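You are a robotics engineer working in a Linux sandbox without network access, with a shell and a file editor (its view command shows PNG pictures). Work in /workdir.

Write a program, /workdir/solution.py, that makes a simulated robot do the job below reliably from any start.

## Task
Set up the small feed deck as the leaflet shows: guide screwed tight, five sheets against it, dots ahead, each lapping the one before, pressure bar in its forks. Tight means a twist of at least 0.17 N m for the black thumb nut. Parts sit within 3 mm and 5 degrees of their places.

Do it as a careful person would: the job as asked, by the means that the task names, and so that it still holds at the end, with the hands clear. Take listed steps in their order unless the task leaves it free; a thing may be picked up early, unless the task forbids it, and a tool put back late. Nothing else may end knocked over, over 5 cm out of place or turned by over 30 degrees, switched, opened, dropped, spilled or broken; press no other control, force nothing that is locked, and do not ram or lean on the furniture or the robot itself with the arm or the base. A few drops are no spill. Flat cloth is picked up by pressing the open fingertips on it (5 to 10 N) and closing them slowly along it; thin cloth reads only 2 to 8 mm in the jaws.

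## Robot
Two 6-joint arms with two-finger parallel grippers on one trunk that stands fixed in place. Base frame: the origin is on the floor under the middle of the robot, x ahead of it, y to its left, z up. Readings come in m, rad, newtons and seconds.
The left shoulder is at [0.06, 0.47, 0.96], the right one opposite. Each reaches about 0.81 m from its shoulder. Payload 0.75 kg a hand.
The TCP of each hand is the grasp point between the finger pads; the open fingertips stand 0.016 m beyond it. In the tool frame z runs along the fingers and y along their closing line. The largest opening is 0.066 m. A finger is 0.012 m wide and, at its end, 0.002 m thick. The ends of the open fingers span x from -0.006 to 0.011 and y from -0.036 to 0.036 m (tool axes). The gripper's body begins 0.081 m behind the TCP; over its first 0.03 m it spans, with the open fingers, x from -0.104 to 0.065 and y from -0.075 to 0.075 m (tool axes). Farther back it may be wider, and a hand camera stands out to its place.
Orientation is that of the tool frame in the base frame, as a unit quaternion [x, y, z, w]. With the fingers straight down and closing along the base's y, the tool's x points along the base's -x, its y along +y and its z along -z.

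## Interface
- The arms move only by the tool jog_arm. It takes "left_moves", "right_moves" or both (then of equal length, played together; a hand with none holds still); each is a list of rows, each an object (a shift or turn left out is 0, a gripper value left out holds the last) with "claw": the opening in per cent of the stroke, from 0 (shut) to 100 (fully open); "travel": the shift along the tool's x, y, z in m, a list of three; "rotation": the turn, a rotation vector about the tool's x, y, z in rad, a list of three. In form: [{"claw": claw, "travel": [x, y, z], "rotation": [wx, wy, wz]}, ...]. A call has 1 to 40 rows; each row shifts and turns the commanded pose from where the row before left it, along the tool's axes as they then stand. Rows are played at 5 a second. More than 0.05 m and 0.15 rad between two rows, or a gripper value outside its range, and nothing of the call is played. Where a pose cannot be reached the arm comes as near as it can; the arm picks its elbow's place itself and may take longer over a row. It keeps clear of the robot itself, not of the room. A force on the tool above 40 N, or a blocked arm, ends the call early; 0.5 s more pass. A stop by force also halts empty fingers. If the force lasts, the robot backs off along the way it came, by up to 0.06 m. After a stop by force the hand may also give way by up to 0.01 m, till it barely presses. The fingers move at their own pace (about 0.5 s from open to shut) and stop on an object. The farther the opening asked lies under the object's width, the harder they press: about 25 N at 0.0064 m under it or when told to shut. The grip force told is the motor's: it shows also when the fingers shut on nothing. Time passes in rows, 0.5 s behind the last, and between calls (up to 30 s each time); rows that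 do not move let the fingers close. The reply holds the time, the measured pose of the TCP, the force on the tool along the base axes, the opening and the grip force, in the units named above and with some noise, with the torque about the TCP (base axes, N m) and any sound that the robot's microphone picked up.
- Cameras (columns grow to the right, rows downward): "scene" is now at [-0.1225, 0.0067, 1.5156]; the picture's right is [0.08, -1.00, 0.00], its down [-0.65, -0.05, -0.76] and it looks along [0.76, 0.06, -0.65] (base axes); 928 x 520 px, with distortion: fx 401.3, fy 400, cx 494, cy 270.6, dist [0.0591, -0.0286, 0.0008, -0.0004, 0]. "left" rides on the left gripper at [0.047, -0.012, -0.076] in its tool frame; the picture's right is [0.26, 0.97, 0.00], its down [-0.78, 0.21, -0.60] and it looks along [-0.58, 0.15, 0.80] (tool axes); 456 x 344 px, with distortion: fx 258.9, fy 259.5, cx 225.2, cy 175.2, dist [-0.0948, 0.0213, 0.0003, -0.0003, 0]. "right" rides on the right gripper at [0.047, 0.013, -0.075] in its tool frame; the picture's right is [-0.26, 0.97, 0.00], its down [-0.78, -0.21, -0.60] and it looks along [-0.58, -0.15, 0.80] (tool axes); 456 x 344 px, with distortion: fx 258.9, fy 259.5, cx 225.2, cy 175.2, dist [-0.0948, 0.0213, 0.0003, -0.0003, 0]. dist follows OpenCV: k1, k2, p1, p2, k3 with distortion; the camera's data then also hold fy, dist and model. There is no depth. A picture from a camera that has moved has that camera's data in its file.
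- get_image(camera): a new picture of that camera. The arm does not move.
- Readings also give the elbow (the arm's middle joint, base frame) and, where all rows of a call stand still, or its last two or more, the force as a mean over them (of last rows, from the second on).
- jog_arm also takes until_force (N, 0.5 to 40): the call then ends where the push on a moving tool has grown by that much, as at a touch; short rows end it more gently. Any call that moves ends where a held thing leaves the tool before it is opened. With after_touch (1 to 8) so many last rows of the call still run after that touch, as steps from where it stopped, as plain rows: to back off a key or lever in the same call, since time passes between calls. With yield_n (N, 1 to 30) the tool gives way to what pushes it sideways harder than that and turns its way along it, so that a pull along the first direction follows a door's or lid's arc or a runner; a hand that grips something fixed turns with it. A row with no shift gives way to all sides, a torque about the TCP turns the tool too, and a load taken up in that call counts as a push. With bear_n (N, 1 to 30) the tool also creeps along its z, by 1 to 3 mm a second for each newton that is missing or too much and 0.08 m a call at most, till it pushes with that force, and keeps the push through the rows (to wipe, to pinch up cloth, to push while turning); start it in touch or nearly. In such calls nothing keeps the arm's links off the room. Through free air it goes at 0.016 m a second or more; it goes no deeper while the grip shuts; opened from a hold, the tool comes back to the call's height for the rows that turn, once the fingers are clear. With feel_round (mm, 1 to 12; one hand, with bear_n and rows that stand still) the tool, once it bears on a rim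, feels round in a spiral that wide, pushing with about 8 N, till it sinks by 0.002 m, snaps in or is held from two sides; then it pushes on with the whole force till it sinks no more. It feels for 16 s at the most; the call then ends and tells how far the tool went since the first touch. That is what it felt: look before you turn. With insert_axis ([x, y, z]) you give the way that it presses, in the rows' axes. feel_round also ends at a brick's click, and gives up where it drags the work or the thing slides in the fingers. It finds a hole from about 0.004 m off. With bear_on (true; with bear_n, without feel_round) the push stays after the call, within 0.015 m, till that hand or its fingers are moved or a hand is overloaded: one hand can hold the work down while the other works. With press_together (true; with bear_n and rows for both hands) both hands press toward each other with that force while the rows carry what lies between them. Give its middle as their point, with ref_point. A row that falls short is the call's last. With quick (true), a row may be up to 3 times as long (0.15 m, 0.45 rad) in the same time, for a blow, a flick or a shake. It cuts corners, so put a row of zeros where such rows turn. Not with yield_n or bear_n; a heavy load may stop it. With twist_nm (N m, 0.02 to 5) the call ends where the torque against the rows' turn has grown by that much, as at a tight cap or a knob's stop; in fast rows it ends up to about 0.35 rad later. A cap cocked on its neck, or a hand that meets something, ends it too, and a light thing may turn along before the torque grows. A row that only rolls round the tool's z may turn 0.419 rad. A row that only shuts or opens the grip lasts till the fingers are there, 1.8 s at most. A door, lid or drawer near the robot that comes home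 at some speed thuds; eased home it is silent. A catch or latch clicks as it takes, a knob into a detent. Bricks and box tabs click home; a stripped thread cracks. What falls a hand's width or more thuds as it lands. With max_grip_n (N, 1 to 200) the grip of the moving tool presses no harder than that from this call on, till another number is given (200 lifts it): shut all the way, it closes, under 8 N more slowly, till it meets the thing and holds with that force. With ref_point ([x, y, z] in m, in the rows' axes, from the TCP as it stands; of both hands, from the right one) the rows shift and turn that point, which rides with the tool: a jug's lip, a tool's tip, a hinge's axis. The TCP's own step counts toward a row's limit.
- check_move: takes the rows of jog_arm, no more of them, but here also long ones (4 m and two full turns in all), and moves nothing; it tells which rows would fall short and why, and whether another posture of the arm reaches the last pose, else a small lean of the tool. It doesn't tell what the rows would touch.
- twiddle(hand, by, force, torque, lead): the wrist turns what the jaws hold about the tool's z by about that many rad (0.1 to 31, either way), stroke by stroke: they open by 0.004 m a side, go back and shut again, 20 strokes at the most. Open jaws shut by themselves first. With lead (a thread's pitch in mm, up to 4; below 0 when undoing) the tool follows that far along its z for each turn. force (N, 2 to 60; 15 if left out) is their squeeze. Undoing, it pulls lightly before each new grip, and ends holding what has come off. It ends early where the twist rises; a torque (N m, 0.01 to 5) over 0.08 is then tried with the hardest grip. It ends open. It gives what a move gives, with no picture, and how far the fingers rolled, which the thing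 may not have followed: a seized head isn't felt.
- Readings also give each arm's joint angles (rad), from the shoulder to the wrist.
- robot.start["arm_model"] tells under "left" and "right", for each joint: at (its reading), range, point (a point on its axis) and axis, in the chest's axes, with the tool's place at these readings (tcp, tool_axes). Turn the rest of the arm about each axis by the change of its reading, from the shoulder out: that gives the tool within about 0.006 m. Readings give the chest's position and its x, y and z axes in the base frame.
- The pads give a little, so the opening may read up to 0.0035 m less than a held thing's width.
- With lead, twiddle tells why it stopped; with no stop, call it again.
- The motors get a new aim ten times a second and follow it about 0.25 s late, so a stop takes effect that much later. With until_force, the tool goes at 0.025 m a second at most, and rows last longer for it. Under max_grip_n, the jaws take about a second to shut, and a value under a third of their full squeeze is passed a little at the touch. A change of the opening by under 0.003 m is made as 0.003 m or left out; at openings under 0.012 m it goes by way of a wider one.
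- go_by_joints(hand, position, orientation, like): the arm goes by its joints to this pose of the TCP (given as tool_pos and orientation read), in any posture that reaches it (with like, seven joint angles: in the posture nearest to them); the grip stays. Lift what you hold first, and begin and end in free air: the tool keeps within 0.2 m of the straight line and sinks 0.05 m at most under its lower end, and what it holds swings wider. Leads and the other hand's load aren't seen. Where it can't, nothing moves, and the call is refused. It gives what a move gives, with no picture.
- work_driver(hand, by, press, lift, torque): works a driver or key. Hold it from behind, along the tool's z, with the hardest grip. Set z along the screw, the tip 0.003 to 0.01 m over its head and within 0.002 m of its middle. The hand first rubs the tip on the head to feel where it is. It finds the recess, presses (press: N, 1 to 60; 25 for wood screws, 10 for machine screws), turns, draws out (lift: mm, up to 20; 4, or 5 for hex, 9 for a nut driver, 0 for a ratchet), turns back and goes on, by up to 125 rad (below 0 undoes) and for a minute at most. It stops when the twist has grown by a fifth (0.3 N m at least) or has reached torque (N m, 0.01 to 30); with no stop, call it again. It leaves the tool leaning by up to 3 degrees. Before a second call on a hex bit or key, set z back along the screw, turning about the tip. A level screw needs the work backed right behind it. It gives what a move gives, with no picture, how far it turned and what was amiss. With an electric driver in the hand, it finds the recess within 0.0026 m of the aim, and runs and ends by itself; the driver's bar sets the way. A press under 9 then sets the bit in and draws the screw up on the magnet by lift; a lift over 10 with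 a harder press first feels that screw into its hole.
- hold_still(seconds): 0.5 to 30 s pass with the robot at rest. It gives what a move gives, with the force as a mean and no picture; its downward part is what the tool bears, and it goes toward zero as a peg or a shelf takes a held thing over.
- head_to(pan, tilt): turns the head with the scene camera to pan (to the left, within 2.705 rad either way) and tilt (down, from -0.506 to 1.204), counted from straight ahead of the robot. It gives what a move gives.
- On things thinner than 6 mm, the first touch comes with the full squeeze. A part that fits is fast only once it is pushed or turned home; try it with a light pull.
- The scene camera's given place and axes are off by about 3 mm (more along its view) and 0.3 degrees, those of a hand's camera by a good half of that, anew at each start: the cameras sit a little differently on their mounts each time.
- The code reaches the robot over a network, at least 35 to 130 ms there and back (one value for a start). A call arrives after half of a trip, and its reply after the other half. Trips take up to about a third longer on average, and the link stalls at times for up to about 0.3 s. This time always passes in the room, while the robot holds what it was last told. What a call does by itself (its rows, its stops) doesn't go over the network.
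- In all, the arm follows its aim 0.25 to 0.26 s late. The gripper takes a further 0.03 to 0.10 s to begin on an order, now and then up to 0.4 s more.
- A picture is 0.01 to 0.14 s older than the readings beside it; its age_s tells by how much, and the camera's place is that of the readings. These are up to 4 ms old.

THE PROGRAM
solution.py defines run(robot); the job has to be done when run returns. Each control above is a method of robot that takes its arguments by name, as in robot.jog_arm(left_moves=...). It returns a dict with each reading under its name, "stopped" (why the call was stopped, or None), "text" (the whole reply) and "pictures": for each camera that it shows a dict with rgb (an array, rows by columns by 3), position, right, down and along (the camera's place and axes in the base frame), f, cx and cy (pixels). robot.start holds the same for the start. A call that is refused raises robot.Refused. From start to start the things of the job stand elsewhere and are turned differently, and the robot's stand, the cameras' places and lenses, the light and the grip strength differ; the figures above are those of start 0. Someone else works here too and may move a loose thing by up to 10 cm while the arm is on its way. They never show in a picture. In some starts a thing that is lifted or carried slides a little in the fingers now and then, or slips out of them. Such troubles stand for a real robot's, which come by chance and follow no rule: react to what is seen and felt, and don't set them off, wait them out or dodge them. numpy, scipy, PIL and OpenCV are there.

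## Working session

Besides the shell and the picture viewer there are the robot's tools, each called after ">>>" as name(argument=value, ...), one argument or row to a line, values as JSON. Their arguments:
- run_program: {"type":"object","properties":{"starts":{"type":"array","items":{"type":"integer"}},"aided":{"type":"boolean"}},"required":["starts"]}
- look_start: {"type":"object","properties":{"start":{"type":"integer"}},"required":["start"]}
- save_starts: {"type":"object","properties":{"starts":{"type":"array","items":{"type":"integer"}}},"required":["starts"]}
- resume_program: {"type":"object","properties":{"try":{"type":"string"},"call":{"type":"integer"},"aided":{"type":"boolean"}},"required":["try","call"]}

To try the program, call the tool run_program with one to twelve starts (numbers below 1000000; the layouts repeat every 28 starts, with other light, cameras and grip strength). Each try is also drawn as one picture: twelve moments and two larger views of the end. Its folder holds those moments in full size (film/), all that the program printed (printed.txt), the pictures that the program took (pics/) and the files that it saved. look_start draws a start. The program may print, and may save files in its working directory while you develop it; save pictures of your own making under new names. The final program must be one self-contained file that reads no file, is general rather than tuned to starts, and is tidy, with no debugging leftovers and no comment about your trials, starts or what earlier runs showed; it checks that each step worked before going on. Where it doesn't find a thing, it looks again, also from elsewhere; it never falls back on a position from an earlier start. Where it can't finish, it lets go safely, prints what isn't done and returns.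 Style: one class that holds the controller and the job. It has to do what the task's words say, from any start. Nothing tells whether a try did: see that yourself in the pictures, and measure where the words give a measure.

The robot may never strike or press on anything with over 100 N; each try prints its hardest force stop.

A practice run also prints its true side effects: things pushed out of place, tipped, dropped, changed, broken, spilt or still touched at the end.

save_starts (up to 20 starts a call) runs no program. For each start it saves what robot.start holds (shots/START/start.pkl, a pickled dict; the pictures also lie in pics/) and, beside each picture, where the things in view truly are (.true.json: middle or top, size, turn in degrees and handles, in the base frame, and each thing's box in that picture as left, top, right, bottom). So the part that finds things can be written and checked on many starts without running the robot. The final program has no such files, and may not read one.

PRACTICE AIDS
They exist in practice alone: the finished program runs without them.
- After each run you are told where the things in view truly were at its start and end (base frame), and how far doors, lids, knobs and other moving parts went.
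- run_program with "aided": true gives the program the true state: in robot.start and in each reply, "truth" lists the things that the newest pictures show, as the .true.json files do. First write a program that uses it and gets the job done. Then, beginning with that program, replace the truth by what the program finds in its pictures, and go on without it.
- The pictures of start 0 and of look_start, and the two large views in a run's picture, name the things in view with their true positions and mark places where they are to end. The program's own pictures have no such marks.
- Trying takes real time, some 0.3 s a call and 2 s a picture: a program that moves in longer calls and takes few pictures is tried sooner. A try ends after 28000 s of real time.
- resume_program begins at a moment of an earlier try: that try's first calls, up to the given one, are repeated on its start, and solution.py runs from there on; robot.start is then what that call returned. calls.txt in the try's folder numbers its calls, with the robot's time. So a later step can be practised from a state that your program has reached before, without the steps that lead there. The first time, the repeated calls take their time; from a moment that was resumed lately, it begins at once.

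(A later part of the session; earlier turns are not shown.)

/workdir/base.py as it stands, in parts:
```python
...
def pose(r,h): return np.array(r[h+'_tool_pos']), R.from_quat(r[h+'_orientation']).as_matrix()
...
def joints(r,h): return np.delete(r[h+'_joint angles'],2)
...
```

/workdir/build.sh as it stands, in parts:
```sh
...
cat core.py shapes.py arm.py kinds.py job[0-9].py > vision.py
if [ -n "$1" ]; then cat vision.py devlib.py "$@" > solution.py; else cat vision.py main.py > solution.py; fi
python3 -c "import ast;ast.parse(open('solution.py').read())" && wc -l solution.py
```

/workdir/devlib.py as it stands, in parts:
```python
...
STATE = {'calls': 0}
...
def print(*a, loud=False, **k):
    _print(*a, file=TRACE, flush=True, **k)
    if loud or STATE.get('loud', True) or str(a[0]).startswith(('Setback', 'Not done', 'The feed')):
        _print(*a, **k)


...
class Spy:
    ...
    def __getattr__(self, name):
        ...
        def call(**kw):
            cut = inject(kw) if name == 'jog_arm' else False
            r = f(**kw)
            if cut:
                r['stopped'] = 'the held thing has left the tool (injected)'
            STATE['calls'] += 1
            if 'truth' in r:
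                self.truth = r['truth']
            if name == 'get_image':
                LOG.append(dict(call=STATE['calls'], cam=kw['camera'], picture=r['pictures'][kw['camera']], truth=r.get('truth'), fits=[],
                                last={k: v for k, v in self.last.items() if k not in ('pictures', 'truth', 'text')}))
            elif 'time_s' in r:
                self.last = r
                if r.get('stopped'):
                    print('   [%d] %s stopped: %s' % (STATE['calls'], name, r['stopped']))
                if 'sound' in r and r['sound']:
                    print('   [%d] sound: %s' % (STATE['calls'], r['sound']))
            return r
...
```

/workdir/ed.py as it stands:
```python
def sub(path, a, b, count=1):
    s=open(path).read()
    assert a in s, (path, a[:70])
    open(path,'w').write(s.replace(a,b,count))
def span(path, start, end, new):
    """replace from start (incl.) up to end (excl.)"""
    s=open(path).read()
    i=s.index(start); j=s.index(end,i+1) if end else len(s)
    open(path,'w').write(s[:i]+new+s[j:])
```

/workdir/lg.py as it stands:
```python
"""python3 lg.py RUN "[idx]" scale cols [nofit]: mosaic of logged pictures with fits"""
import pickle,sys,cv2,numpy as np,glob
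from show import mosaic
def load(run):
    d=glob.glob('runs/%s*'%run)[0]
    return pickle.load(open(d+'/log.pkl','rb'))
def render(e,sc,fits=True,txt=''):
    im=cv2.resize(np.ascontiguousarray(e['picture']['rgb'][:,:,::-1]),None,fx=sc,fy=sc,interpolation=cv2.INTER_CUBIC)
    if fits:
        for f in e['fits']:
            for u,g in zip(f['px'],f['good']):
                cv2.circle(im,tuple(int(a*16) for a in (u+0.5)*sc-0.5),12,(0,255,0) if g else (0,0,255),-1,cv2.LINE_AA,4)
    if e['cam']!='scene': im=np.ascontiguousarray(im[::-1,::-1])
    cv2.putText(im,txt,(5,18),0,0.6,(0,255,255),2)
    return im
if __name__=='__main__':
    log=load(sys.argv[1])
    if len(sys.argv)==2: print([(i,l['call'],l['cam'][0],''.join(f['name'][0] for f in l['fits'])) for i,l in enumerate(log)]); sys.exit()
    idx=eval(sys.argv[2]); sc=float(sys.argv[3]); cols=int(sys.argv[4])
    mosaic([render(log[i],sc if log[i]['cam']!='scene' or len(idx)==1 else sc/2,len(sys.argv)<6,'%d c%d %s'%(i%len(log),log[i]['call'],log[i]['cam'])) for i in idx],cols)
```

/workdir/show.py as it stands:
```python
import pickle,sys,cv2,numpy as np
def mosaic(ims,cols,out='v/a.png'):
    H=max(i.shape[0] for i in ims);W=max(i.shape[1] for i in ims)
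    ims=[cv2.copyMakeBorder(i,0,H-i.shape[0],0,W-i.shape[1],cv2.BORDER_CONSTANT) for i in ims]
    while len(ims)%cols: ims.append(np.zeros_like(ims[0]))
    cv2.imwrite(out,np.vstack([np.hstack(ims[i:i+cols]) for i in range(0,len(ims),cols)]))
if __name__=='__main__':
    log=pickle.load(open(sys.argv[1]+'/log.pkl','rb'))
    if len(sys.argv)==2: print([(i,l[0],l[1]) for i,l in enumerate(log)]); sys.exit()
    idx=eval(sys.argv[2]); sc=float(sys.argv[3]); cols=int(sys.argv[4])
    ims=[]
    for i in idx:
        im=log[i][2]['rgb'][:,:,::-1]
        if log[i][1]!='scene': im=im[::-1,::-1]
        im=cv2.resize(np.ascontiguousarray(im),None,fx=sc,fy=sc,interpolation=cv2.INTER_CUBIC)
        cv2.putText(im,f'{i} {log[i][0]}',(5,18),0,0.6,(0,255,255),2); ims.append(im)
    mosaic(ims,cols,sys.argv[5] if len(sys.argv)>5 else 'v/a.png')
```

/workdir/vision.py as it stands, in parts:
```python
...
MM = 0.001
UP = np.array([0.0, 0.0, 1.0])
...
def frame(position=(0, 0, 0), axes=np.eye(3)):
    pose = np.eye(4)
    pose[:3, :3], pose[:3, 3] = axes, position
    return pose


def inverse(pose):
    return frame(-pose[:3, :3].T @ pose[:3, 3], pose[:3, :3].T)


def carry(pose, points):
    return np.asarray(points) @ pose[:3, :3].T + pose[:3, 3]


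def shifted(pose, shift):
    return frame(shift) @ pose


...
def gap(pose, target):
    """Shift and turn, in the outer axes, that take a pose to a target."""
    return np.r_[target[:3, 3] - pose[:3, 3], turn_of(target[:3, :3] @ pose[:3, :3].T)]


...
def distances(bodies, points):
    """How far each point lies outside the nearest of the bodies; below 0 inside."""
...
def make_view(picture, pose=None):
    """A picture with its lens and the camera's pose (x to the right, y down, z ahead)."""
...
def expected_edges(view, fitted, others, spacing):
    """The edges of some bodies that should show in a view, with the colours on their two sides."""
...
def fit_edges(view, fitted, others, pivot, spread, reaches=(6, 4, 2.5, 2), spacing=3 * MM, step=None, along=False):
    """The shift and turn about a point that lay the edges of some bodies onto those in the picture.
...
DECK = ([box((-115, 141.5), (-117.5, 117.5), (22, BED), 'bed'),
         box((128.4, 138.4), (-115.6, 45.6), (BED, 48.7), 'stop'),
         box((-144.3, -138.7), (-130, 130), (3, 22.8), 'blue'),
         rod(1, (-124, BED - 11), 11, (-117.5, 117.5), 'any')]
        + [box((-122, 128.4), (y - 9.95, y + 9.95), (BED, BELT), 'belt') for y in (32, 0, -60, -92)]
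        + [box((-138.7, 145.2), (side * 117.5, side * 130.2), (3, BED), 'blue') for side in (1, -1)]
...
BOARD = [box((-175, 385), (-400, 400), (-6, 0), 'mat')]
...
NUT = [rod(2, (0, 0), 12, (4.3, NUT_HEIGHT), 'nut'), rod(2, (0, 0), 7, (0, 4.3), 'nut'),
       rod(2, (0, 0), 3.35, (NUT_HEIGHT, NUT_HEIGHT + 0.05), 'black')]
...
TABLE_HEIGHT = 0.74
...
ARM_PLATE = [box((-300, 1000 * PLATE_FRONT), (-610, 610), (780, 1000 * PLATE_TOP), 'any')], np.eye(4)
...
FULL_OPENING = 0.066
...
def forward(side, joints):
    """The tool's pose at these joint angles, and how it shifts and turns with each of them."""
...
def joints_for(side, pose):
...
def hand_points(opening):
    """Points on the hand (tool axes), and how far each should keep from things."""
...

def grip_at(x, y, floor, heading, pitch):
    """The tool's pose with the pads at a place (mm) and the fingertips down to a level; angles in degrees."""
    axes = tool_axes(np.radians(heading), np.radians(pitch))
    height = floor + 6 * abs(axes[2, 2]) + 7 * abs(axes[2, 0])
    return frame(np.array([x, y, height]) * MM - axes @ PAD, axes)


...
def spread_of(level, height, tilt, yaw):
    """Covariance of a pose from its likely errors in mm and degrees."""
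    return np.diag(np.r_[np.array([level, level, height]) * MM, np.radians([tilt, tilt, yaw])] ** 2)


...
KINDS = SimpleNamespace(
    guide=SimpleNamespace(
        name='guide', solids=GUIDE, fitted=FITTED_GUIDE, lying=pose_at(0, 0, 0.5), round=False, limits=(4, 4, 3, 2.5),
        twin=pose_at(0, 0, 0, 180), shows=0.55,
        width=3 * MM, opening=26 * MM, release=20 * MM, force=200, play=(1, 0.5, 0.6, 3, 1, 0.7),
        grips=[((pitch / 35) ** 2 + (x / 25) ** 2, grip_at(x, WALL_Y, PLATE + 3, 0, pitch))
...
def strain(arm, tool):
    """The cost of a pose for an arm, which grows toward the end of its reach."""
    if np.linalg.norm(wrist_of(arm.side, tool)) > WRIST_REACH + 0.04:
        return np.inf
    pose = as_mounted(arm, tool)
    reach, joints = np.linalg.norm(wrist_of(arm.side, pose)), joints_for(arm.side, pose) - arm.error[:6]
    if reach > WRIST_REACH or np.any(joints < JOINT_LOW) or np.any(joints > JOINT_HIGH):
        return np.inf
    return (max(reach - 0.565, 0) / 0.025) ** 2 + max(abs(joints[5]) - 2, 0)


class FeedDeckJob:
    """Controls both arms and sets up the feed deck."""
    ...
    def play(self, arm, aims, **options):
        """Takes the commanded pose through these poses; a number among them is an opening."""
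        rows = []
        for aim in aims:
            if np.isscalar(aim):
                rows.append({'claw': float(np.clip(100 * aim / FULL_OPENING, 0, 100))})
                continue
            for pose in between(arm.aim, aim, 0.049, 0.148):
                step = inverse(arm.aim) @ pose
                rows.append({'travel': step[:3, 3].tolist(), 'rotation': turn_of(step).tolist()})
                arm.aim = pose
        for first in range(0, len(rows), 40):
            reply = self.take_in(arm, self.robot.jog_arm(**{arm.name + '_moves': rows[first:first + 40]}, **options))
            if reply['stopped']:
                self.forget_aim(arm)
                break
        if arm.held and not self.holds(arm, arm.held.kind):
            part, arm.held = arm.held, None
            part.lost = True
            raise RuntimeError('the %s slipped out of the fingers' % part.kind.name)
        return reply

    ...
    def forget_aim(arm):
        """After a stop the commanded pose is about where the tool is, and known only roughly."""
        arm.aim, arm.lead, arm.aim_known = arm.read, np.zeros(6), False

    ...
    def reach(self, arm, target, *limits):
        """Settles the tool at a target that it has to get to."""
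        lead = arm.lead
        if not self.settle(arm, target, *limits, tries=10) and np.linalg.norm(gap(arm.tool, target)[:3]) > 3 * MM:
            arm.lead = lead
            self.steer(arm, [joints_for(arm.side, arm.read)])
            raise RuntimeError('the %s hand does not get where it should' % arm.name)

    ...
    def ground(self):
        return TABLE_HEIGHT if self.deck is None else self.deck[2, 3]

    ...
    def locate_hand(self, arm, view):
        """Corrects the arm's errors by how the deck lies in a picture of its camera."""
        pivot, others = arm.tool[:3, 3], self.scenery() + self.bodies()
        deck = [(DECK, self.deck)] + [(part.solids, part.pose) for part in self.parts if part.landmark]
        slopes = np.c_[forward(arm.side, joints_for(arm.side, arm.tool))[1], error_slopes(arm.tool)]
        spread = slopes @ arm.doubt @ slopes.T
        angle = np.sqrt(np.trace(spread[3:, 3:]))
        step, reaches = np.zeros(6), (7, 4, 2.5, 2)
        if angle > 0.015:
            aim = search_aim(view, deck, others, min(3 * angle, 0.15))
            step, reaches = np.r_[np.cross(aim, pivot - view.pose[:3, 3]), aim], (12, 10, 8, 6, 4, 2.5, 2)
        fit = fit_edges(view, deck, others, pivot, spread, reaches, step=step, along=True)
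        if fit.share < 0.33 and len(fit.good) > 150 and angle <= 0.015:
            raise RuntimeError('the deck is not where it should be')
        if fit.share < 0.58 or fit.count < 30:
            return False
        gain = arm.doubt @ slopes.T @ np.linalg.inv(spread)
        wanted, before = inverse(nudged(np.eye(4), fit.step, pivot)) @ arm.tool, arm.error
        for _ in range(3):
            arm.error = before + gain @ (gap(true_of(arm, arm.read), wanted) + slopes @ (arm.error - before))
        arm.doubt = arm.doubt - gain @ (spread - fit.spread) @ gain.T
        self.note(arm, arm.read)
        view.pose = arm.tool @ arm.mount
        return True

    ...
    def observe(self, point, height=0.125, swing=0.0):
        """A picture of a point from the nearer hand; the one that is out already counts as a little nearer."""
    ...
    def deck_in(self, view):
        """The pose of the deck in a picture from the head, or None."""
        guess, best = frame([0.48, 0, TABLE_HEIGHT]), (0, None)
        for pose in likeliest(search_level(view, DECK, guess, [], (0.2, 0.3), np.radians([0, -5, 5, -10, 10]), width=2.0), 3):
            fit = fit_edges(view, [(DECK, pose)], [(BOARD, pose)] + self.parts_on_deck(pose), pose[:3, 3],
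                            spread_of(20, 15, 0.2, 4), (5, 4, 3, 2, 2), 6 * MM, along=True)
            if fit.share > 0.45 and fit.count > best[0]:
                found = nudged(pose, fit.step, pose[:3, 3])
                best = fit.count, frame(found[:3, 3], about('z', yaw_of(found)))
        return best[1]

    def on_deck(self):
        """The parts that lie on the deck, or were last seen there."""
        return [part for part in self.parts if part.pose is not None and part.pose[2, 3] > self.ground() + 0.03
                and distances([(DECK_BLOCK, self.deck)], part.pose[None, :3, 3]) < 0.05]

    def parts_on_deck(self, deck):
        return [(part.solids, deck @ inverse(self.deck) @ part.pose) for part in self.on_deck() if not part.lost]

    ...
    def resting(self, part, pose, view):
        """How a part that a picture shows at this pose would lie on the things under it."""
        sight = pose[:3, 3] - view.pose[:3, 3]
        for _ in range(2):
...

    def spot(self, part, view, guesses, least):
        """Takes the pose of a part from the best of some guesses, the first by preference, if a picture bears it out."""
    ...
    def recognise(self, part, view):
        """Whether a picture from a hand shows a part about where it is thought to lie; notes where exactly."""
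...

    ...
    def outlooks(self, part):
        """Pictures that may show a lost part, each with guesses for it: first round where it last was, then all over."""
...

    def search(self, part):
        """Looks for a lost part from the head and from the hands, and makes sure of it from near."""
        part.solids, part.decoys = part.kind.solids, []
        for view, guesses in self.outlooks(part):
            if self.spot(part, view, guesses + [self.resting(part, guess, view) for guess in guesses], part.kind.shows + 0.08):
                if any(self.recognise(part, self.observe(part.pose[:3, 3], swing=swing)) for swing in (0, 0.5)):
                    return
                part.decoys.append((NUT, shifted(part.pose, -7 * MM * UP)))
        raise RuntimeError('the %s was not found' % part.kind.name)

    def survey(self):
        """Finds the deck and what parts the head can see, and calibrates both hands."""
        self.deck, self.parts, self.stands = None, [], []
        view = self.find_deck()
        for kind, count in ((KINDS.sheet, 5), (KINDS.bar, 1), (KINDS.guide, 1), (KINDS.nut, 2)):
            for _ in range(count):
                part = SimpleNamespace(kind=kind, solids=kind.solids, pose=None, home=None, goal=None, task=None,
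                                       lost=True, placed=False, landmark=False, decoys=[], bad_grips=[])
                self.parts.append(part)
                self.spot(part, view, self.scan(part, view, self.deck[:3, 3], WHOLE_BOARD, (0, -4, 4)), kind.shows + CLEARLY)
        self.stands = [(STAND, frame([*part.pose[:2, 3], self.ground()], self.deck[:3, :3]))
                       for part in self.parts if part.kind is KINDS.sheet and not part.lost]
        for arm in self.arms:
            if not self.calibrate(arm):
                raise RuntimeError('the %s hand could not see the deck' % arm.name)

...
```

```bash
cd /workdir && cat > cm.py <<'EOF'
import pickle, re, numpy as np, collections
from vision import *
np.set_printoptions(suppress=True, precision=3, linewidth=200)
D = pickle.load(open('runs/046_start43/cm.pkl','rb'))
print(collections.Counter(re.sub(r'[0-9.]+','#',t)[:130] for *_, t in D).most_common(8))
ok = np.array(['every row' in t for *_, t in D]); body = np.array(["robot's body" in t and 'row 3' in t for *_, t in D])
d = np.array([x[2] for x in D])
for lo in np.arange(-0.01,0.05,0.005):
    m=(d>=lo)&(d<lo+0.005); print('%.3f'%lo, m.sum(), ok[m].sum(), body[m].sum())
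for s,tool,dd,t in sorted([x for x,b in zip(D,body) if b], key=lambda x:-x[2])[:14]:
    print(s, tool[:3,3], 'z',tool[:3,2], 'x',tool[:3,0], '%.3f'%dd, re.findall(r'short by [0-9.]+',t))
EOF
python3 cm.py
```

```text
[('every row is in reach', 350), ("right hand would fall short: row # (row #: the arm would meet the robot's body; short by # m and # rad; no clear posture reaches t", 85), ("left hand would fall short: row # (row #: the arm would meet the robot's body; short by # m and # rad; no clear posture reaches th", 71), ('left hand would fall short: row #, # (row #: joint # at its end (# is at the shoulder); short by # m and # rad; another posture of', 2), ('left hand would fall short: row #, #, # (row #: joint # at its end (# is at the shoulder); short by # m and # rad; another posture', 2), ('right hand would fall short: row # (row #: joint # at its end (# is at the shoulder); short by # m and # rad; another posture of t', 2), ('left hand would fall short: row #, #, # (row #: joint # at its end (# is at the shoulder); short by # m and # rad; no clear postur', 1), ("left hand would fall short: row # (row #: the arm would meet the robot's body; short by # m and # rad; another posture of the arm ", 1)]
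-0.010 51 6 44
-0.005 56 7 48
0.000 53 19 34
0.005 57 30 26
0.010 47 38 5
0.015 43 42 1
0.020 39 38 0
0.025 33 33 0
0.030 53 52 0
0.035 30 30 0
0.040 33 31 0
0.045 25 24 0
1 [ 0.241 -0.133  0.777] z [ 0.17   0.038 -0.985] x [-0.961 -0.213 -0.174] 0.015 ['short by 0.003']
-1 [0.245 0.393 0.76 ] z [ 0.  0. -1.] x [0.099 0.995 0.   ] 0.013 ['short by 0.006']
1 [ 0.232 -0.114  0.8  ] z [ 0.  0. -1.] x [ 0.177 -0.984  0.   ] 0.012 ['short by 0.003']
1 [ 0.23  -0.325  0.8  ] z [-0.099  0.239 -0.966] x [-0.369  0.893  0.259] 0.012 ['short by 0.003']
-1 [0.238 0.21  0.773] z [ 0.  0. -1.] x [0.533 0.846 0.   ] 0.010 ['short by 0.005']
-1 [0.228 0.417 0.798] z [-0.059 -0.163 -0.985] x [ 0.332  0.927 -0.174] 0.010 ['short by 0.009']
-1 [0.239 0.348 0.756] z [ 0.  0. -1.] x [ 0.123 -0.992  0.   ] 0.009 ['short by 0.014']
1 [ 0.232 -0.293  0.795] z [ 0.  0. -1.] x [-0.087  0.996  0.   ] 0.008 ['short by 0.006']
-1 [0.229 0.315 0.786] z [-0.094  0.491 -0.866] x [ 0.162 -0.851 -0.5  ] 0.008 ['short by 0.005']
1 [ 0.234 -0.341  0.791] z [ 0.009  0.259 -0.966] x [0.033 0.965 0.259] 0.008 ['short by 0.003']
-1 [0.25  0.253 0.782] z [ 0.326 -0.105 -0.94 ] x [-0.895  0.288 -0.342] 0.008 ['short by 0.014']
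-1 [0.235 0.091 0.797] z [ 0.085  0.244 -0.966] x [0.317 0.912 0.259] 0.008 ['short by 0.008']
1 [ 0.228 -0.246  0.781] z [-0.145  0.31  -0.94 ] x [ 0.399 -0.851 -0.342] 0.008 ['short by 0.006']
1 [ 0.231 -0.112  0.799] z [-0.009  0.342 -0.94 ] x [ 0.024 -0.939 -0.342] 0.008 ['short by 0.004']
```

```bash
cd /workdir
grep -H "left the tool" runs/0{34,35,36,37,38,39,40,41,43}_*/trace.txt 2>/dev/null | grep -v injected | grep "jog_arm stopped" | cut -c1-130 | head -50
```

```text
runs/037_start12/trace.txt:   [89] jog_arm stopped: stopped in row 4 (right hand): the held thing left the tool; the commanded pos
runs/037_start16/trace.txt:   [48] jog_arm stopped: stopped in row 6 (right hand): the held thing left the tool; the commanded pos
runs/038_start12/trace.txt:   [610] jog_arm stopped: stopped in row 10 (right hand): the held thing left the tool; the commanded p
runs/038_start12/trace.txt:   [637] jog_arm stopped: stopped in row 8 (right hand): the held thing left the tool; the commanded po
runs/038_start12/trace.txt:   [816] jog_arm stopped: stopped in row 4 (right hand): the held thing left the tool; the commanded po
runs/038_start12/trace.txt:   [928] jog_arm stopped: stopped in row 5 (left hand): the held thing left the tool; the commanded pos
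runs/038_start15/trace.txt:   [65] jog_arm stopped: stopped in row 1 (left hand): the held thing left the tool; the commanded pose
runs/038_start15/trace.txt:   [409] jog_arm stopped: stopped in row 1 (left hand): the held thing left the tool; the commanded pos
runs/038_start15/trace.txt:   [486] jog_arm stopped: stopped in row 5 (right hand): the held thing left the tool; the commanded po
runs/038_start15/trace.txt:   [505] jog_arm stopped: stopped in row 5 (right hand): the held thing left the tool; the commanded po
runs/043_start15/trace.txt:   [149] jog_arm stopped: stopped in row 14 (left hand): the held thing left the tool; the commanded po
runs/043_start15/trace.txt:   [392] jog_arm stopped: stopped in row 4 (left hand): the held thing left the tool; the commanded pos
runs/043_start31/trace.txt:   [71] jog_arm stopped: stopped in row 16 (right hand): the held thing left the tool; the commanded po
runs/043_start31/trace.txt:   [591] jog_arm stopped: stopped in row 4 (right hand): the held thing left the tool; the commanded po
```

```bash
cd /workdir && for r in 043_start15 043_start31 038_start12 038_start15; do echo == $r; grep -v "steer \|pic " runs/$r/trace.txt | grep -B3 -A9 "jog_arm stopped.*left the tool" | grep -v "settle\|free_hands\|let_go\|travel $" | sed 's/  */ /g' | cut -c1-150; done | head -120
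```

```text
== 043_start15
 [144-145] stroke turns 6.10 0.22 [] w 23.1 miss [ 2.72 2.56 -1.62] F [5.5, -3.9, -3.5] T [0.06, 0.11, 0.22]
 [149] jog_arm stopped: stopped in row 14 (left hand): the held thing left the tool; the commanded pose is now the measured one
 [148-149] stroke raised the turning of the nut was stopped: stopped in row 14 (left hand): the held thing left the tool; the commanded pose is now th
Setback: the turning of the nut was stopped: stopped in row 14 (left hand): the held thing left the tool; the commanded pose is now the measured one.
 [156-156] plan_strokes left pitch 0 from 81 to -165
--
 [383-383] recognise True sheet [-64.57 189.92 9.27 0.09 -0.19 1.9 ] err [ 0. 0.2 -0.6 0. 0.2 2. 2. ]
 [392] jog_arm stopped: stopped in row 4 (left hand): the held thing left the tool; the commanded pose is now the measured one
 held 392 sheet err [ 0.4 1.5 -26.5 0. 0.4 3. 2.4] w 37.1 z 35
 [381-392] pick raised the sheet slipped out of the fingers
Setback: the sheet slipped out of the fingers.
 [403-403] recognise True sheet [-62.47 191.87 8.95 -0.12 -0.36 2.94] err [-1.1 0.3 -0.3 0. 0.4 3. 3.1]
 [399-403] search None sheet [-62.47 191.87 8.95 -0.12 -0.36 2.94] err [-1.1 0.3 -0.3 0. 0.4 3. 3.1]
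 [403-403] lies_at False sheet [-62.47 191.87 8.95 -0.12 -0.36 2.94] err [-1.1 0.3 -0.3 0. 0.4 3. 3.1]
== 043_start31
 [60-69] lower False held [ 3.67 78.58 43.61 0.77 -0.65 -0.33] w 2.3 F [-0.4, -2.3, 0.2]
Setback: the guide is held up on its way down.
 held 70 guide err [ -1.2 0.7 -5.9 3. 0.4 -90. -0.5] w 2.3 z 66
 [71] jog_arm stopped: stopped in row 16 (right hand): the held thing left the tool; the commanded pose is now the measured one
 held 71 guide err [ 1.1 0.2 -40.7 0. 3.1 -90. 0.1] w 0.0 z 40
 [70-71] travel raised the guide slipped out of the fingers
Setback: the guide slipped out of the fingers.
 [82-82] recognise True guide [ -0.07 -193.39 0.25 0.26 -0.06 0.34] err [ 0.2 0.4 -0.7 0. 0.3 -90. 0.3]
 [78-82] search None guide [ -0.07 -193.39 0.25 0.26 -0.06 0.34] err [ 0.2 0.4 -0.7 0. 0.3 -90. 0.3]
--
 held 590 bar err [ 0.7 0.5 0.1 4. 0.5 0. -0. ] w 7.0 z 40
 [580-590] pick 
 [591] jog_arm stopped: stopped in row 4 (right hand): the held thing left the tool; the commanded pose is now the measured one
 held 591 bar err [ -2.7 -0.9 -93.5 29. 0.4 -1. -0. ] w 0.0 z 116
 [590-591] travel raised the bar slipped out of the fingers
Setback: the bar slipped out of the fingers.
 [601-601] recognise True bar [ 20.43 -351.13 21.49 -0. -0.06 -1.1 ] err [-0.3 1.1 0.5 29. 0.1 -1. -1.1]
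 [597-601] search None bar [ 20.43 -351.13 21.49 -0. -0.06 -1.1 ] err [-0.3 1.1 0.5 29. 0.1 -1. -1.1]
 [601-601] lies_at False bar [ 20.43 -351.13 21.49 -0. -0.06 -1.1 ] err [-0.3 1.1 0.5 29. 0.1 -1. -1.1]
 [601-601] plan right cost 0.3 staged False grip [ 31.21 0. 7.63 -0. -170. -0. ] end [107.3 0. 66. 12.56 -12.56 -89.36]
== 038_start12
 held 609 sheet err [ 0.1 0.9 -0.2 0. 0.6 -90. -90.1] w 53.6 z 65
 [599-609] pick 
 [610] jog_arm stopped: stopped in row 10 (right hand): the held thing left the tool; the commanded pose is now the measured one
 held 610 sheet err [-61.2 0.6 -62.3 0. 18.1 -91. -89.7] w 25.7 z 103
 [609-610] travel raised the sheet slipped out of the fingers
Setback: the sheet slipped out of the fingers.
 [610-612] recover 
 [612-617] search 
 [617-617] plan right cost 4.7 staged False grip [ 4.9 -0. 15.54 -169.14 0. 61.56] end [ 98.16 -29.8 52.4 15.69 -15.69 -89. ]
 [618-619] inspect sheet [ 17.11 -32.1 41.11 0.26 0.17 -91.92] est [ 584.36 -129.81 775.55] true [([0.592, -0.133, 0.778], -91.0, 0)]
--
 held 636 sheet err [ -2.1 0.6 -0.6 1. 0.9 -92. -91.5] w 53.5 z 59
 [617-636] pick 
 [637] jog_arm stopped: stopped in row 8 (right hand): the held thing left the tool; the commanded pose is now the measured one
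 held 637 sheet err [-50.3 -8.6 -58.8 0. 20.3 -92. -89. ] w 31.4 z 100
 [636-637] travel raised the sheet slipped out of the fingers
Setback: the sheet slipped out of the fingers.
 [637-639] recover 
 [639-644] search 
 [644-644] plan right cost 5.7 staged False grip [ 4.9 -0. 15.54 -169.14 0. 61.56] end [ 98.16 -29.8 52.4 15.69 -15.69 -89. ]
 [645-646] inspect sheet [ 46.21 -35.23 41.13 0.3 0.05 -92.41] est [ 613.48 -132.68 775.58] true [([0.621, -0.136, 0.778], -92.0, 0)]
--
 [816] jog_arm stopped: stopped in row 4 (right hand): the held thing left the tool; the commanded pose is now the measured one
 held 816 sheet err [ -0.4 -0.7 -24.8 0. 0. -91. -90.2] w 34.2 z 65
 [803-816] pick raised the sheet slipped out of the fingers
Setback: the sheet slipped out of the fingers.
 [816-818] recover 
 [818-823] search 
 [823-823] plan right cost 0.6 staged False grip [ 10.12 -0. 15.02 -179.01 0. 18.82] end [ 9.4 -29.8 47.03 6.53 -6.53 -89.83]
 [824-825] inspect sheet [-100.28 -37.45 43.77 -1. -0.81 -91.99] est [ 467.02 -136.22 778.21] true [([0.475, -0.138, 0.778], -91.0, 0)]
--
 held 927 sheet err [-2.6 0.1 0.4 1. 0.6 -2. -1.7] w 53.6 z 28
 [907-927] pick 
 [928] jog_arm stopped: stopped in row 5 (left hand): the held thing left the tool; the commanded pose is now the measured one
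 held 928 sheet err [ -3.3 3. -110.7 0. 0.3 -2. -2.3] w 24.5 z 119
 [927-928] travel raised the sheet slipped out of the fingers
Setback: the sheet slipped out of the fingers.
 [928-930] recover 
 [930-935] search 
 [935-935] plan left cost 4.6 staged False grip [-49.9 0. 15.54 0. 140. 0. ] end [-81.05 -29.8 49.36 10.45 -10.45 -89.56]
 [936-937] inspect sheet [113.69 250.97 10.14 -0.39 -0.29 -2.45] est [678.39 154.12 744.59] true [([0.684, 0.152, 0.746], -2.0, 0)]
== 038_start15
 held 64 guide err [ -1. -0.9 -18.9 0. 1.4 -90. 0.3] w 6.5 z 59
 [53-64] pick 
 [65] jog_arm stopped: stopped in row 1 (left hand): the held thing left the tool; the commanded pose is now the measured one
 held 65 guide err [ -1.8 0.3 -25.8 0. 1. -90. 0.3] w 0.0 z 66
 [64-65] travel raised the guide slipped out of the fingers
Setback: the guide slipped out of the fingers.
 [65-67] recover 
 [67-72] search 
 [72-72] plan left cost 0.0 staged False grip [ 2. -26. 22. 0. 180. 0.] end [ 2.4 78.5 37. 0. 0. 0. ]
 [73-74] inspect guide [ -5.14 -29.03 41.28 0.67 0.03 0.19] est [370.15 19.27 773.99] true [([0.371, 0.021, 0.787], -90.0, 0)]
--
 [406-407] check_hold held [-42.62 -24.9 68.3 7.45 -4.73 -90.62] w 53.6 F [-4.3, 7.5, 1.3]
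 held 408 sheet err [ 2. -0.4 -12.6 8. 8.5 -90. -90. ] w 51.7 z 66
 [409] jog_arm stopped: stopped in row 1 (left hand): the held thing left the tool; the commanded pose is now the measured one
 held 409 sheet err [ -0.7 -2.4 -24. 3. 8.6 -91. -89.7] w 30.3 z 67
 [407-409] lower raised the sheet slipped out of the fingers
Setback: the sheet slipped out of the fingers.
 [409-411] recover 
 [411-416] search 
 [416-416] plan left cost 8.2 staged False grip [ 2. 0. 17.5 0. 180. 0. ] end [-35.36 -29.8 44.67 2.6 -2.6 -89.97]
--
 held 485 bar err [ 0.3 -0.6 0.9 4. 0.8 -1. -0.2] w 7.1 z 45
 [472-485] pick 
 [486] jog_arm stopped: stopped in row 5 (right hand): the held thing left the tool; the commanded pose is now the measured one
 held 486 bar err [ -4.3 -0.2 -103.6 32. 0.5 -2. -0.3] w 0.0 z 126
 [485-486] travel raised the bar slipped out of the fingers
Setback: the bar slipped out of the fingers.
 [486-488] recover 
 [488-493] search 
 [493-493] plan right cost 1.1 staged False grip [ 30.3 0. 7.75 -0. -160. -0. ] end [107.3 0. 66. 12.56 -12.56 -89.36]
 [494-495] inspect bar [ 19.94 -348.93 21.06 -1.9 0.6 -1.84] est [ 396. -300.57 753.78] true [([0.398, -0.3, 0.758], -2.0, 32)]
--
 held 504 bar err [-0.2 0.2 0.7 34. 2.4 -2. -2. ] w 7.1 z 42
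 [493-504] pick 
 [505] jog_arm stopped: stopped in row 5 (right hand): the held thing left the tool; the commanded pose is now the measured one
 held 505 bar err [ -4.8 2.2 -102.8 34. 2.3 0. -1.7] w 0.0 z 125
 [504-505] travel raised the bar slipped out of the fingers
Setback: the bar slipped out of the fingers.
 [505-507] recover 
 [507-512] search 
 [512-512] plan right cost 1.1 staged False grip [ 30.3 0. 7.75 -0. -160. -0. ] end [107.3 0. 66. 12.56 -12.56 -89.36]
```

```bash
cd /workdir && python3 lg.py 044_start43 "[116,117]" 1.3 2
```

```text
(no output)
```

View /workdir/v/a.png

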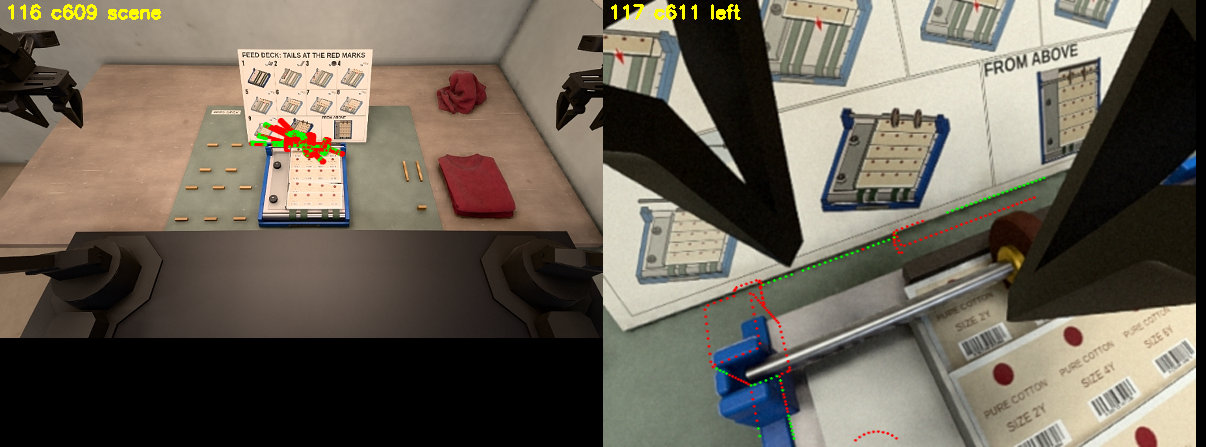

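```bash
cd /workdir && awk '/INJECT drop of bar at call 600/{f=1} f{print} /deck is not where/{if(f)exit}' runs/044_start43/trace.txt | grep -v "scene fit BAR" | sed 's/  */ /g' | cut -c1-190; grep -n "left fit DECK" runs/044_start43/trace.txt | tail -12 | sed 's/  */ /g'; python3 - <<'EOF'
import pickle
L=pickle.load(open('runs/044_start43/log.pkl','rb'))
for i in (110,113,117,121,125,127,128,129):
    e=L[i]; print(i,e['call'],e['cam'],e['picture'].get('age_s'),[ (t['centre'],t['yaw']) for t in e['truth'] if t['name'] in('small feed deck',)], e['last']['left_wrist_force'], e['last']['left_tool_pos'])
EOF
```

```text
 INJECT drop of bar at call 600 row 0
 [600] jog_arm stopped: the held thing has left the tool (injected)
 held 600 bar err [ 0.1 -1.9 -15. 76. 24. -90. -90.1] w 0.0 z 81
 [598-600] settle raised the bar slipped out of the fingers
 [597-600] lower raised the bar slipped out of the fingers
Setback: the bar slipped out of the fingers.
 steer 602 want [12,-79,-13,12,91,-16] miss [-4,-12,-2,2,1,-5] lead [0,0,0,0,0,0] way [1,-1,-1,1,1,-1] reach 571
 [600-602] let_go 
 [600-602] free_hands 
 steer 603 want [0,0,-1,0,0,0] miss [1,0,4,-3,-10,2] lead [3,10,2,-2,-1,4] way [0,0,0,0,0,0] reach 570
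 steer 605 want [-1157,-1234,986,269,656,349] miss [-1,-6,9,3,-3,-6] lead [0,-20,-6,0,0,0] way [-1,1,-1,1,1,-1] reach 407
 pic 115 scene fit DECK share 0.54 n 394 step [11.7 1.4 -6.6 -0.1 -0.2 0.1]
 pic 115 scene fit DECK share 0.52 n 375 step [ 9.9 1.5 -8.5 0. 0. 0. ]
 pic 115 scene fit DECK share 0.37 n 265 step [ 4.7 1.5 -8. -0. -0. 0. ]
 steer 610 want [914,1213,-894,-4,-301,245] miss [-5,18,-26,0,13,-3] lead [-11,-15,-14,1,-3,-5] way [1,1,-1,1,1,-1] reach 562
 [609-610] travel 
 pic 117 left fit DECK share 0.31 n 68 step [-0.7 -3. 6.9 0.4 -0.5 -0.4]
 [607-611] search raised the deck is not where it should be
1831: pic 147 left fit DECK share 0.90 n 332 step [-0. 0.3 0.4 -0. -0. 0. ]
1840: pic 148 left fit DECK share 0.92 n 461 step [-0.1 0. 0. -0. 0.1 0. ]
1904: pic 153 left fit DECK share 0.86 n 130 step [-0.3 0.4 0.2 -0. -0. 0. ]
1925: pic 156 left fit DECK share 0.54 n 51 step [ 0.4 -0.6 -2.5 0.2 0. 0.2]
1958: pic 157 left fit DECK share 0.96 n 195 step [ 0.2 -0.1 -0.1 0. -0.1 0.1]
1982: pic 160 left fit DECK share 0.98 n 65 step [-0. -0.1 0.1 0. 0. -0. ]
2002: pic 161 left fit DECK share 0.91 n 53 step [-0.2 0.2 -0.2 -0. -0.1 -0. ]
2021: pic 162 left fit DECK share 0.91 n 665 step [-0.1 0.3 0.4 0.1 0.1 0. ]
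2033: pic 163 left fit DECK share 0.58 n 111 step [ 0.3 0.7 0.2 0. -0.2 -0.2]
2053: pic 166 left fit DECK share 0.91 n 58 step [ 0.2 0.4 0.3 -0. 0. -0.1]
2069: pic 167 left fit DECK share 0.75 n 55 step [ 0. 0. -0.2 -0. -0.1 0. ]
2086: pic 168 left fit DECK share 0.81 n 556 step [-0.2 0.1 0.3 0. 0.1 0. ]
110 583 right 0.045 [([0.377, 0.05, 0.774], -90.0)] [1.0, 0.3, -0.1] [0.2987, 0.5176, 1.0932]
113 592 right 0.024 [([0.377, 0.05, 0.774], -90.0)] [1.0, 0.7, -0.3] [0.2987, 0.5176, 1.0934]
117 611 left 0.022 [([0.377, 0.05, 0.774], -90.0)] [-8.1, 7.8, -0.5] [0.4835, 0.1072, 0.8579]
121 620 left 0.019 [([0.377, 0.05, 0.774], -90.0)] [-7.4, 8.3, -0.8] [0.4794, 0.1038, 0.8618]
125 629 left 0.036 [([0.377, 0.05, 0.774], -90.0)] [-9.0, 7.1, 1.3] [0.4824, 0.1066, 0.8584]
127 634 scene 0.025 [([0.377, 0.05, 0.774], -90.0)] [1.8, -0.6, -1.4] [0.2981, 0.518, 1.0873]
128 636 scene 0.041 [([0.377, 0.05, 0.774], -90.0)] [0.3, 0.2, -1.0] [0.2981, 0.518, 1.0879]
129 638 left 0.034 [([0.377, 0.05, 0.774], -90.0)] [-8.8, 7.3, -0.2] [0.4804, 0.1077, 0.8608]
```

```bash
cd /workdir && cat lg.py dbg.py | head -70
```

```text
"""python3 lg.py RUN "[idx]" scale cols [nofit]: mosaic of logged pictures with fits"""
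import pickle,sys,cv2,numpy as np,glob
from show import mosaic
def load(run):
    d=glob.glob('runs/%s*'%run)[0]
    return pickle.load(open(d+'/log.pkl','rb'))
def render(e,sc,fits=True,txt=''):
    im=cv2.resize(np.ascontiguousarray(e['picture']['rgb'][:,:,::-1]),None,fx=sc,fy=sc,interpolation=cv2.INTER_CUBIC)
    if fits:
        for f in e['fits']:
            for u,g in zip(f['px'],f['good']):
                cv2.circle(im,tuple(int(a*16) for a in (u+0.5)*sc-0.5),12,(0,255,0) if g else (0,0,255),-1,cv2.LINE_AA,4)
    if e['cam']!='scene': im=np.ascontiguousarray(im[::-1,::-1])
    cv2.putText(im,txt,(5,18),0,0.6,(0,255,255),2)
    return im
if __name__=='__main__':
    log=load(sys.argv[1])
    if len(sys.argv)==2: print([(i,l['call'],l['cam'][0],''.join(f['name'][0] for f in l['fits'])) for i,l in enumerate(log)]); sys.exit()
    idx=eval(sys.argv[2]); sc=float(sys.argv[3]); cols=int(sys.argv[4])
    mosaic([render(log[i],sc if log[i]['cam']!='scene' or len(idx)==1 else sc/2,len(sys.argv)<6,'%d c%d %s'%(i%len(log),log[i]['call'],log[i]['cam'])) for i in idx],cols)
from vision import *
import pickle
from show import mosaic
np.set_printoptions(suppress=True,precision=2,linewidth=200)
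def toolpose(r,h): return frame(r[h+'_tool_pos'],Rotation.from_quat(r[h+'_orientation']).as_matrix())
def logview(l):
    v=make_view(l[2]); h=l[1]
    if h!='scene':
        v.tool=toolpose(l[3],h); v.mount=inverse(v.tool)@v.pose
        hide_fingers(v,v.mount,l[3][h+'_gripper_width'])
    return v
def draw(v,res,sc=2,flip=True,mask=False,txt=''):
    im=cv2.resize(np.uint8(v.rgb[:,:,::-1]),None,fx=sc,fy=sc,interpolation=cv2.INTER_CUBIC)
    if mask:
        g=np.stack(np.meshgrid(np.arange(-1,1,0.02),np.arange(-0.8,0.8,0.02)),-1).reshape(-1,2)
        X=carry(v.pose,np.c_[g,np.ones(len(g))])
        for u in project(v,X[~in_sight(v,X)]): cv2.circle(im,tuple(int(a) for a in (u+0.5)*sc),1,(0,255,255),-1)
    for r in (res if isinstance(res,list) else [res]):
        if r is None or not hasattr(r,'edges'): continue
        e=r.edges
        for u,n,g,o,m in zip(e.pixels,e.normals,r.good,r.offsets,r.misses):
            u=u+n*(o-m)
            cv2.circle(im,tuple(int(a*16) for a in (u+0.5)*sc-0.5),12,(0,255,0) if g else (0,0,255),-1,cv2.LINE_AA,4)
    if flip: im=np.ascontiguousarray(im[::-1,::-1])
    cv2.putText(im,txt,(5,18),0,0.6,(0,255,255),2)
    return im
```

```bash
cd /workdir && cat > t2.py <<'EOF'
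from dbg import *
from lg import load
L=load('044_start43')
ims=[]
for i in (117,129):
    e=L[i]; f=e['fits'][0]
    v=make_view(e['picture'],f['pose']); v.hidden=f['hidden']
    print(i,[ (g['name'],round(g['share'],2),g['count']) for g in e['fits']][:4], np.sqrt(np.diag(f['spread']))*1000)
    ed=expected_edges(v,[(DECK,f['fitted'][0])],[(BOARD,f['fitted'][0])],2*MM)
    im=cv2.resize(np.uint8(v.rgb[:,:,::-1]),None,fx=1.4,fy=1.4)
    for u in ed.pixels: cv2.circle(im,tuple(int(a) for a in (u+.5)*1.4),1,(0,0,255),-1)
    ims.append(np.ascontiguousarray(im[::-1,::-1]))
mosaic(ims,2)
EOF
python3 t2.py; sed -n '609,612p' runs/044_start43/calls.txt
```

```text
117 [('DECK', np.float64(0.31), 68)] [7.14 7.12 7.13 5.92 5.9  5.88]
129 [('DECK', np.float64(0.34), 77), ('BAR', np.float64(0.26), 43), ('BAR', np.float64(0.25), 41), ('BAR', np.float64(0.28), 44)] [7.14 7.12 7.13 5.92 5.9  5.88]
609 1358.3 s get_image
610 1366.7 s jog_arm
611 1366.8 s get_image
612 1371.6 s jog_arm
```

View /workdir/v/a.png

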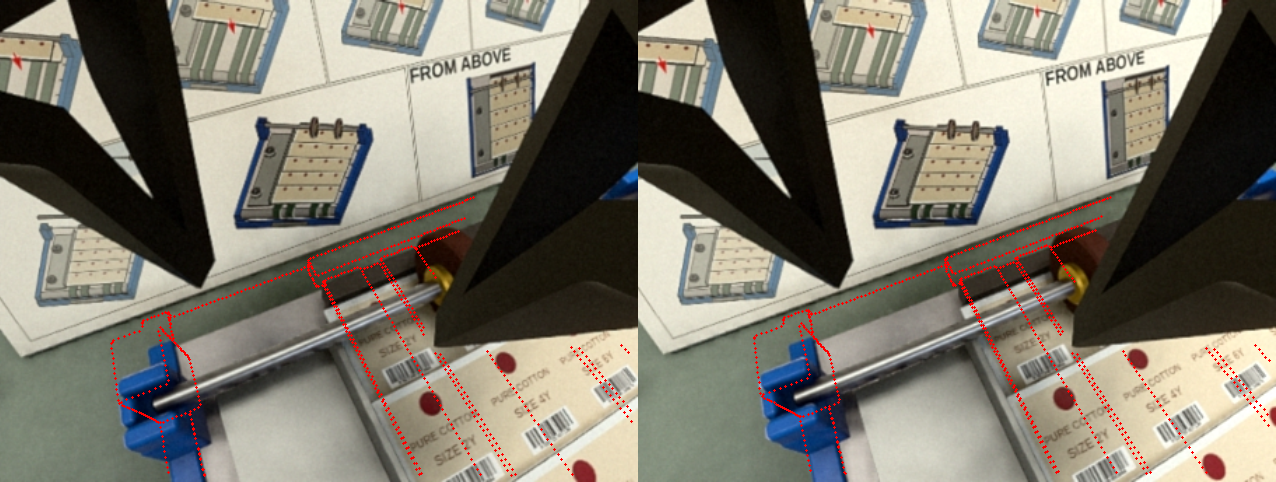

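```bash
cd /workdir && mkdir -p old/v4b && cp core.py shapes.py arm.py kinds.py job?.py old/v4b/ && python3 - <<'EOF'
from ed import sub, span
sub('job1.py', """        guess, best = frame([0.48, 0, TABLE_HEIGHT]), (0, None)
""", """        guess, best = frame([0.48, 0, self.ground()]), (0, None)
        spread = spread_of(20, 15 if self.deck is None else 0.1, 0.2, 4)
""")
sub('job1.py', """            fit = fit_edges(view, [(DECK, pose)], [(BOARD, pose)] + self.parts_on_deck(pose), pose[:3, 3],
                            spread_of(20, 15, 0.2, 4), (5, 4, 3, 2, 2), 6 * MM, along=True)
""", """            fit = fit_edges(view, [(DECK, pose)], [(BOARD, pose)] + self.parts_on_deck(pose), pose[:3, 3], spread,
                            (5, 4, 3, 2, 2), 6 * MM, along=True)
""")
sub('job1.py', """        angle = np.sqrt(np.trace(spread[3:, 3:]))
""", """        angle = max(np.sqrt(np.trace(spread[3:, 3:])), np.sqrt(np.trace(spread[:3, :3])) / 0.3)
""")
sub('job1.py', '''    """The cost of a pose for an arm, which grows toward the end of its reach."""''',
 '''    """The cost of a pose for an arm, which grows toward the end of its reach and near the robot's own plate."""''')
sub('job1.py', """    return (max(reach - 0.565, 0) / 0.025) ** 2 + max(abs(joints[5]) - 2, 0)
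""", """    room = distances([ARM_PLATE], carry(forward(arm.side, joints)[0], OPEN_HAND)).min() if tool[0, 3] < 0.33 else 1
    return (max(reach - 0.565, 0) / 0.025) ** 2 + max(abs(joints[5]) - 2, 0) + (max(0.022 - room, 0) / 0.005) ** 2
""")
sub('arm.py', """def grip_at(""", """OPEN_HAND = hand_points(FULL_OPENING)[0]


def grip_at(""")
sub('job1.py', """            if reply['stopped']:
                self.forget_aim(arm)
                break
""", """            if reply['stopped']:
                self.forget_aim(arm)
                break
            if 'out of reach' in reply['text']:
                arm.aim, arm.aim_known = forward(arm.side, joints_for(arm.side, arm.read) + arm.lead)[0], False
""")
span('job2.py', "    def search(self, part):", "    def survey(self):", '''    def search(self, part):
        """Looks for a lost part from the head and from the hands, and makes sure of it from near."""
        part.solids, part.decoys, last = part.kind.solids, [], part.pose
        for view, guesses in self.outlooks(part):
            if self.spot(part, view, guesses + [self.resting(part, guess, view) for guess in guesses], part.kind.shows + 0.08):
                seen, part.lost = part.pose, True
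                for swing in (0, 0.5):
                    part.pose = last
                    view = self.observe(seen[:3, 3], swing=swing)
                    part.pose = seen
                    if self.recognise(part, view):
                        return
                part.pose = last
                part.decoys.append((NUT, shifted(seen, -7 * MM * UP)))
        raise RuntimeError('the %s was not found' % part.kind.name)

''')
sub('devlib.py', """                if 'sound' in r""", """                if 'out of reach' in r['text']:
                    print('   [%d] CLIP %s' % (STATE['calls'], [l for l in r['text'].split('\\n') if 'out of reach' in l][0][-110:]))
                if 'sound' in r""")
EOF
cat ed.py; grep -n "def search" -A20 job2.py | head -30; cat > t3.py <<'EOF'
"""repeatability of the deck from the head during runs"""
import sys,glob,pickle
from dbg import *
import vision
for d in sorted(sum([glob.glob('runs/%s*'%p) for p in sys.argv[1:]],[])):
    L=pickle.load(open(d+'/log.pkl','rb'))
    cks=sorted([pickle.load(open(f,'rb')) for f in glob.glob(d+'/ck_*.pkl')],key=lambda c:c[0])
    out=[]
    S=[e for e in L if e['cam']=='scene']
    for e in S[1:][::max(1,len(S)//3)]:
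        c=[c for c in cks if c[0]<=e['call']]
        if not c: continue
        job=FeedDeckJob.__new__(FeedDeckJob); vars(job).update(c[-1][1])
        shift=cks[0][1]['deck']@inverse(job.deck)
        for p in job.parts:
            p.kind=getattr(KINDS,p.kind.name)
            if p.pose is not None and p in job.on_deck(): p.pose=shift@p.pose
        job.deck=cks[0][1]['deck']
        D=job.deck_in(make_view(e['picture']))
        out.append('%d:%s'%(len(c),None if D is None else (gap(job.deck,D)[[0,1,2,5]]*[1000,1000,1000,57]).round(1)))
    print(d[5:],*out,flush=True)
EOF
./build.sh full.py; sed -i 's/p in job.on_deck()/any(p is q for q in job.on_deck())/' t3.py; time python3 t3.py 044
```

```text
def sub(path, a, b, count=1):
    s=open(path).read()
    assert a in s, (path, a[:70])
    open(path,'w').write(s.replace(a,b,count))
def span(path, start, end, new):
    """replace from start (incl.) up to end (excl.)"""
    s=open(path).read()
    i=s.index(start); j=s.index(end,i+1) if end else len(s)
    open(path,'w').write(s[:i]+new+s[j:])
115:    def search(self, part):
116-        """Looks for a lost part from the head and from the hands, and makes sure of it from near."""
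117-        part.solids, part.decoys, last = part.kind.solids, [], part.pose
118-        for view, guesses in self.outlooks(part):
119-            if self.spot(part, view, guesses + [self.resting(part, guess, view) for guess in guesses], part.kind.shows + 0.08):
120-                seen, part.lost = part.pose, True
121-                for swing in (0, 0.5):
122-                    part.pose = last
123-                    view = self.observe(seen[:3, 3], swing=swing)
124-                    part.pose = seen
125-                    if self.recognise(part, view):
126-                        return
127-                part.pose = last
128-                part.decoys.append((NUT, shifted(seen, -7 * MM * UP)))
129-        raise RuntimeError('the %s was not found' % part.kind.name)
130-
131-    def survey(self):
132-        """Finds the deck and what parts the head can see, and calibrates both hands."""
133-        self.deck, self.parts, self.stands = None, [], []
134-        view = self.find_deck()
135-        for kind, count in ((KINDS.sheet, 5), (KINDS.bar, 1), (KINDS.guide, 1), (KINDS.nut, 2)):
2039 solution.py
044_start34 grip r33 | r0 idle 0.11~0.02 @6.08:s(9) 0.39(0) | l0 idle 0.09~0.02 @6.05:s(5) s(1) 0.39(0)
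044_start37 grip r31 | r0 idle 0.09~0.03 @6.09:s(4) 0.36(0) | l0 idle 0.09~0.02 @6.06:s(5) 0.32(0)
044_start43 grip l21 r22 | l0 idle 0.10~0.01 @6.21:s(7) s(3) s(0) 0.17(0) s(0) 0.28(0) | l0 idle 0.08~0.05 @6.14:s(9) 0.16(6) s(0) 0.29(0)
044_start46 grip r33
044_start52 grip r33 | l0 idle 0.11~0.03 @5.98:s(12) 0.22(2) s(2) 0.35(0) | l0 idle 0.09~0.03 @6.18:s(10) 0.17(0) s(0) 0.44(0)
044_start72 grip l33 r33 | l0 idle 0.08~0.02 @6.13:s(11) 0.19(2) s(1) 0.33(0) | l0 idle 0.10~0.01 @6.07:s(4) s(2) 0.35(0)
044_start34 4:[0.  0.1 0.  0. ] 6:[-0.1  0.3  0.  -0. ] 6:[-0.1  0.3  0.  -0. ]
044_start37 1:[-0. -0. -0.  0.] 2:[-0.1 -0.   0.  -0. ] 4:[-0.1 -0.1 -0.  -0. ] 13:[15.6  0.3  0.   0. ]
044_start43 3:[ 0.1  0.1 -0.   0. ] 7:[0.3 0.2 0.  0. ] 11:[16.   0.2  0.  -0. ]
044_start46 2:[-0.  0.  0.  0.] 2:[-0.1  0.   0.   0. ] 2:[-0.  0.  0.  0.] 2:[-0.1  0.   0.   0. ]
044_start52 2:[-0.  -0.1  0.   0. ] 4:[-0.2  0.2  0.   0.1] 8:[0.1 0.3 0.  0.2] 13:[0.  0.3 0.  0.2]
044_start72 1:[ 0. -0. -0.  0.] 6:[-0.2  0.3 -0.   0. ] 6:[-0.2  0.3 -0.   0. ]
real	1m6.965s
user	1m8.439s
sys	0m2.417s
```

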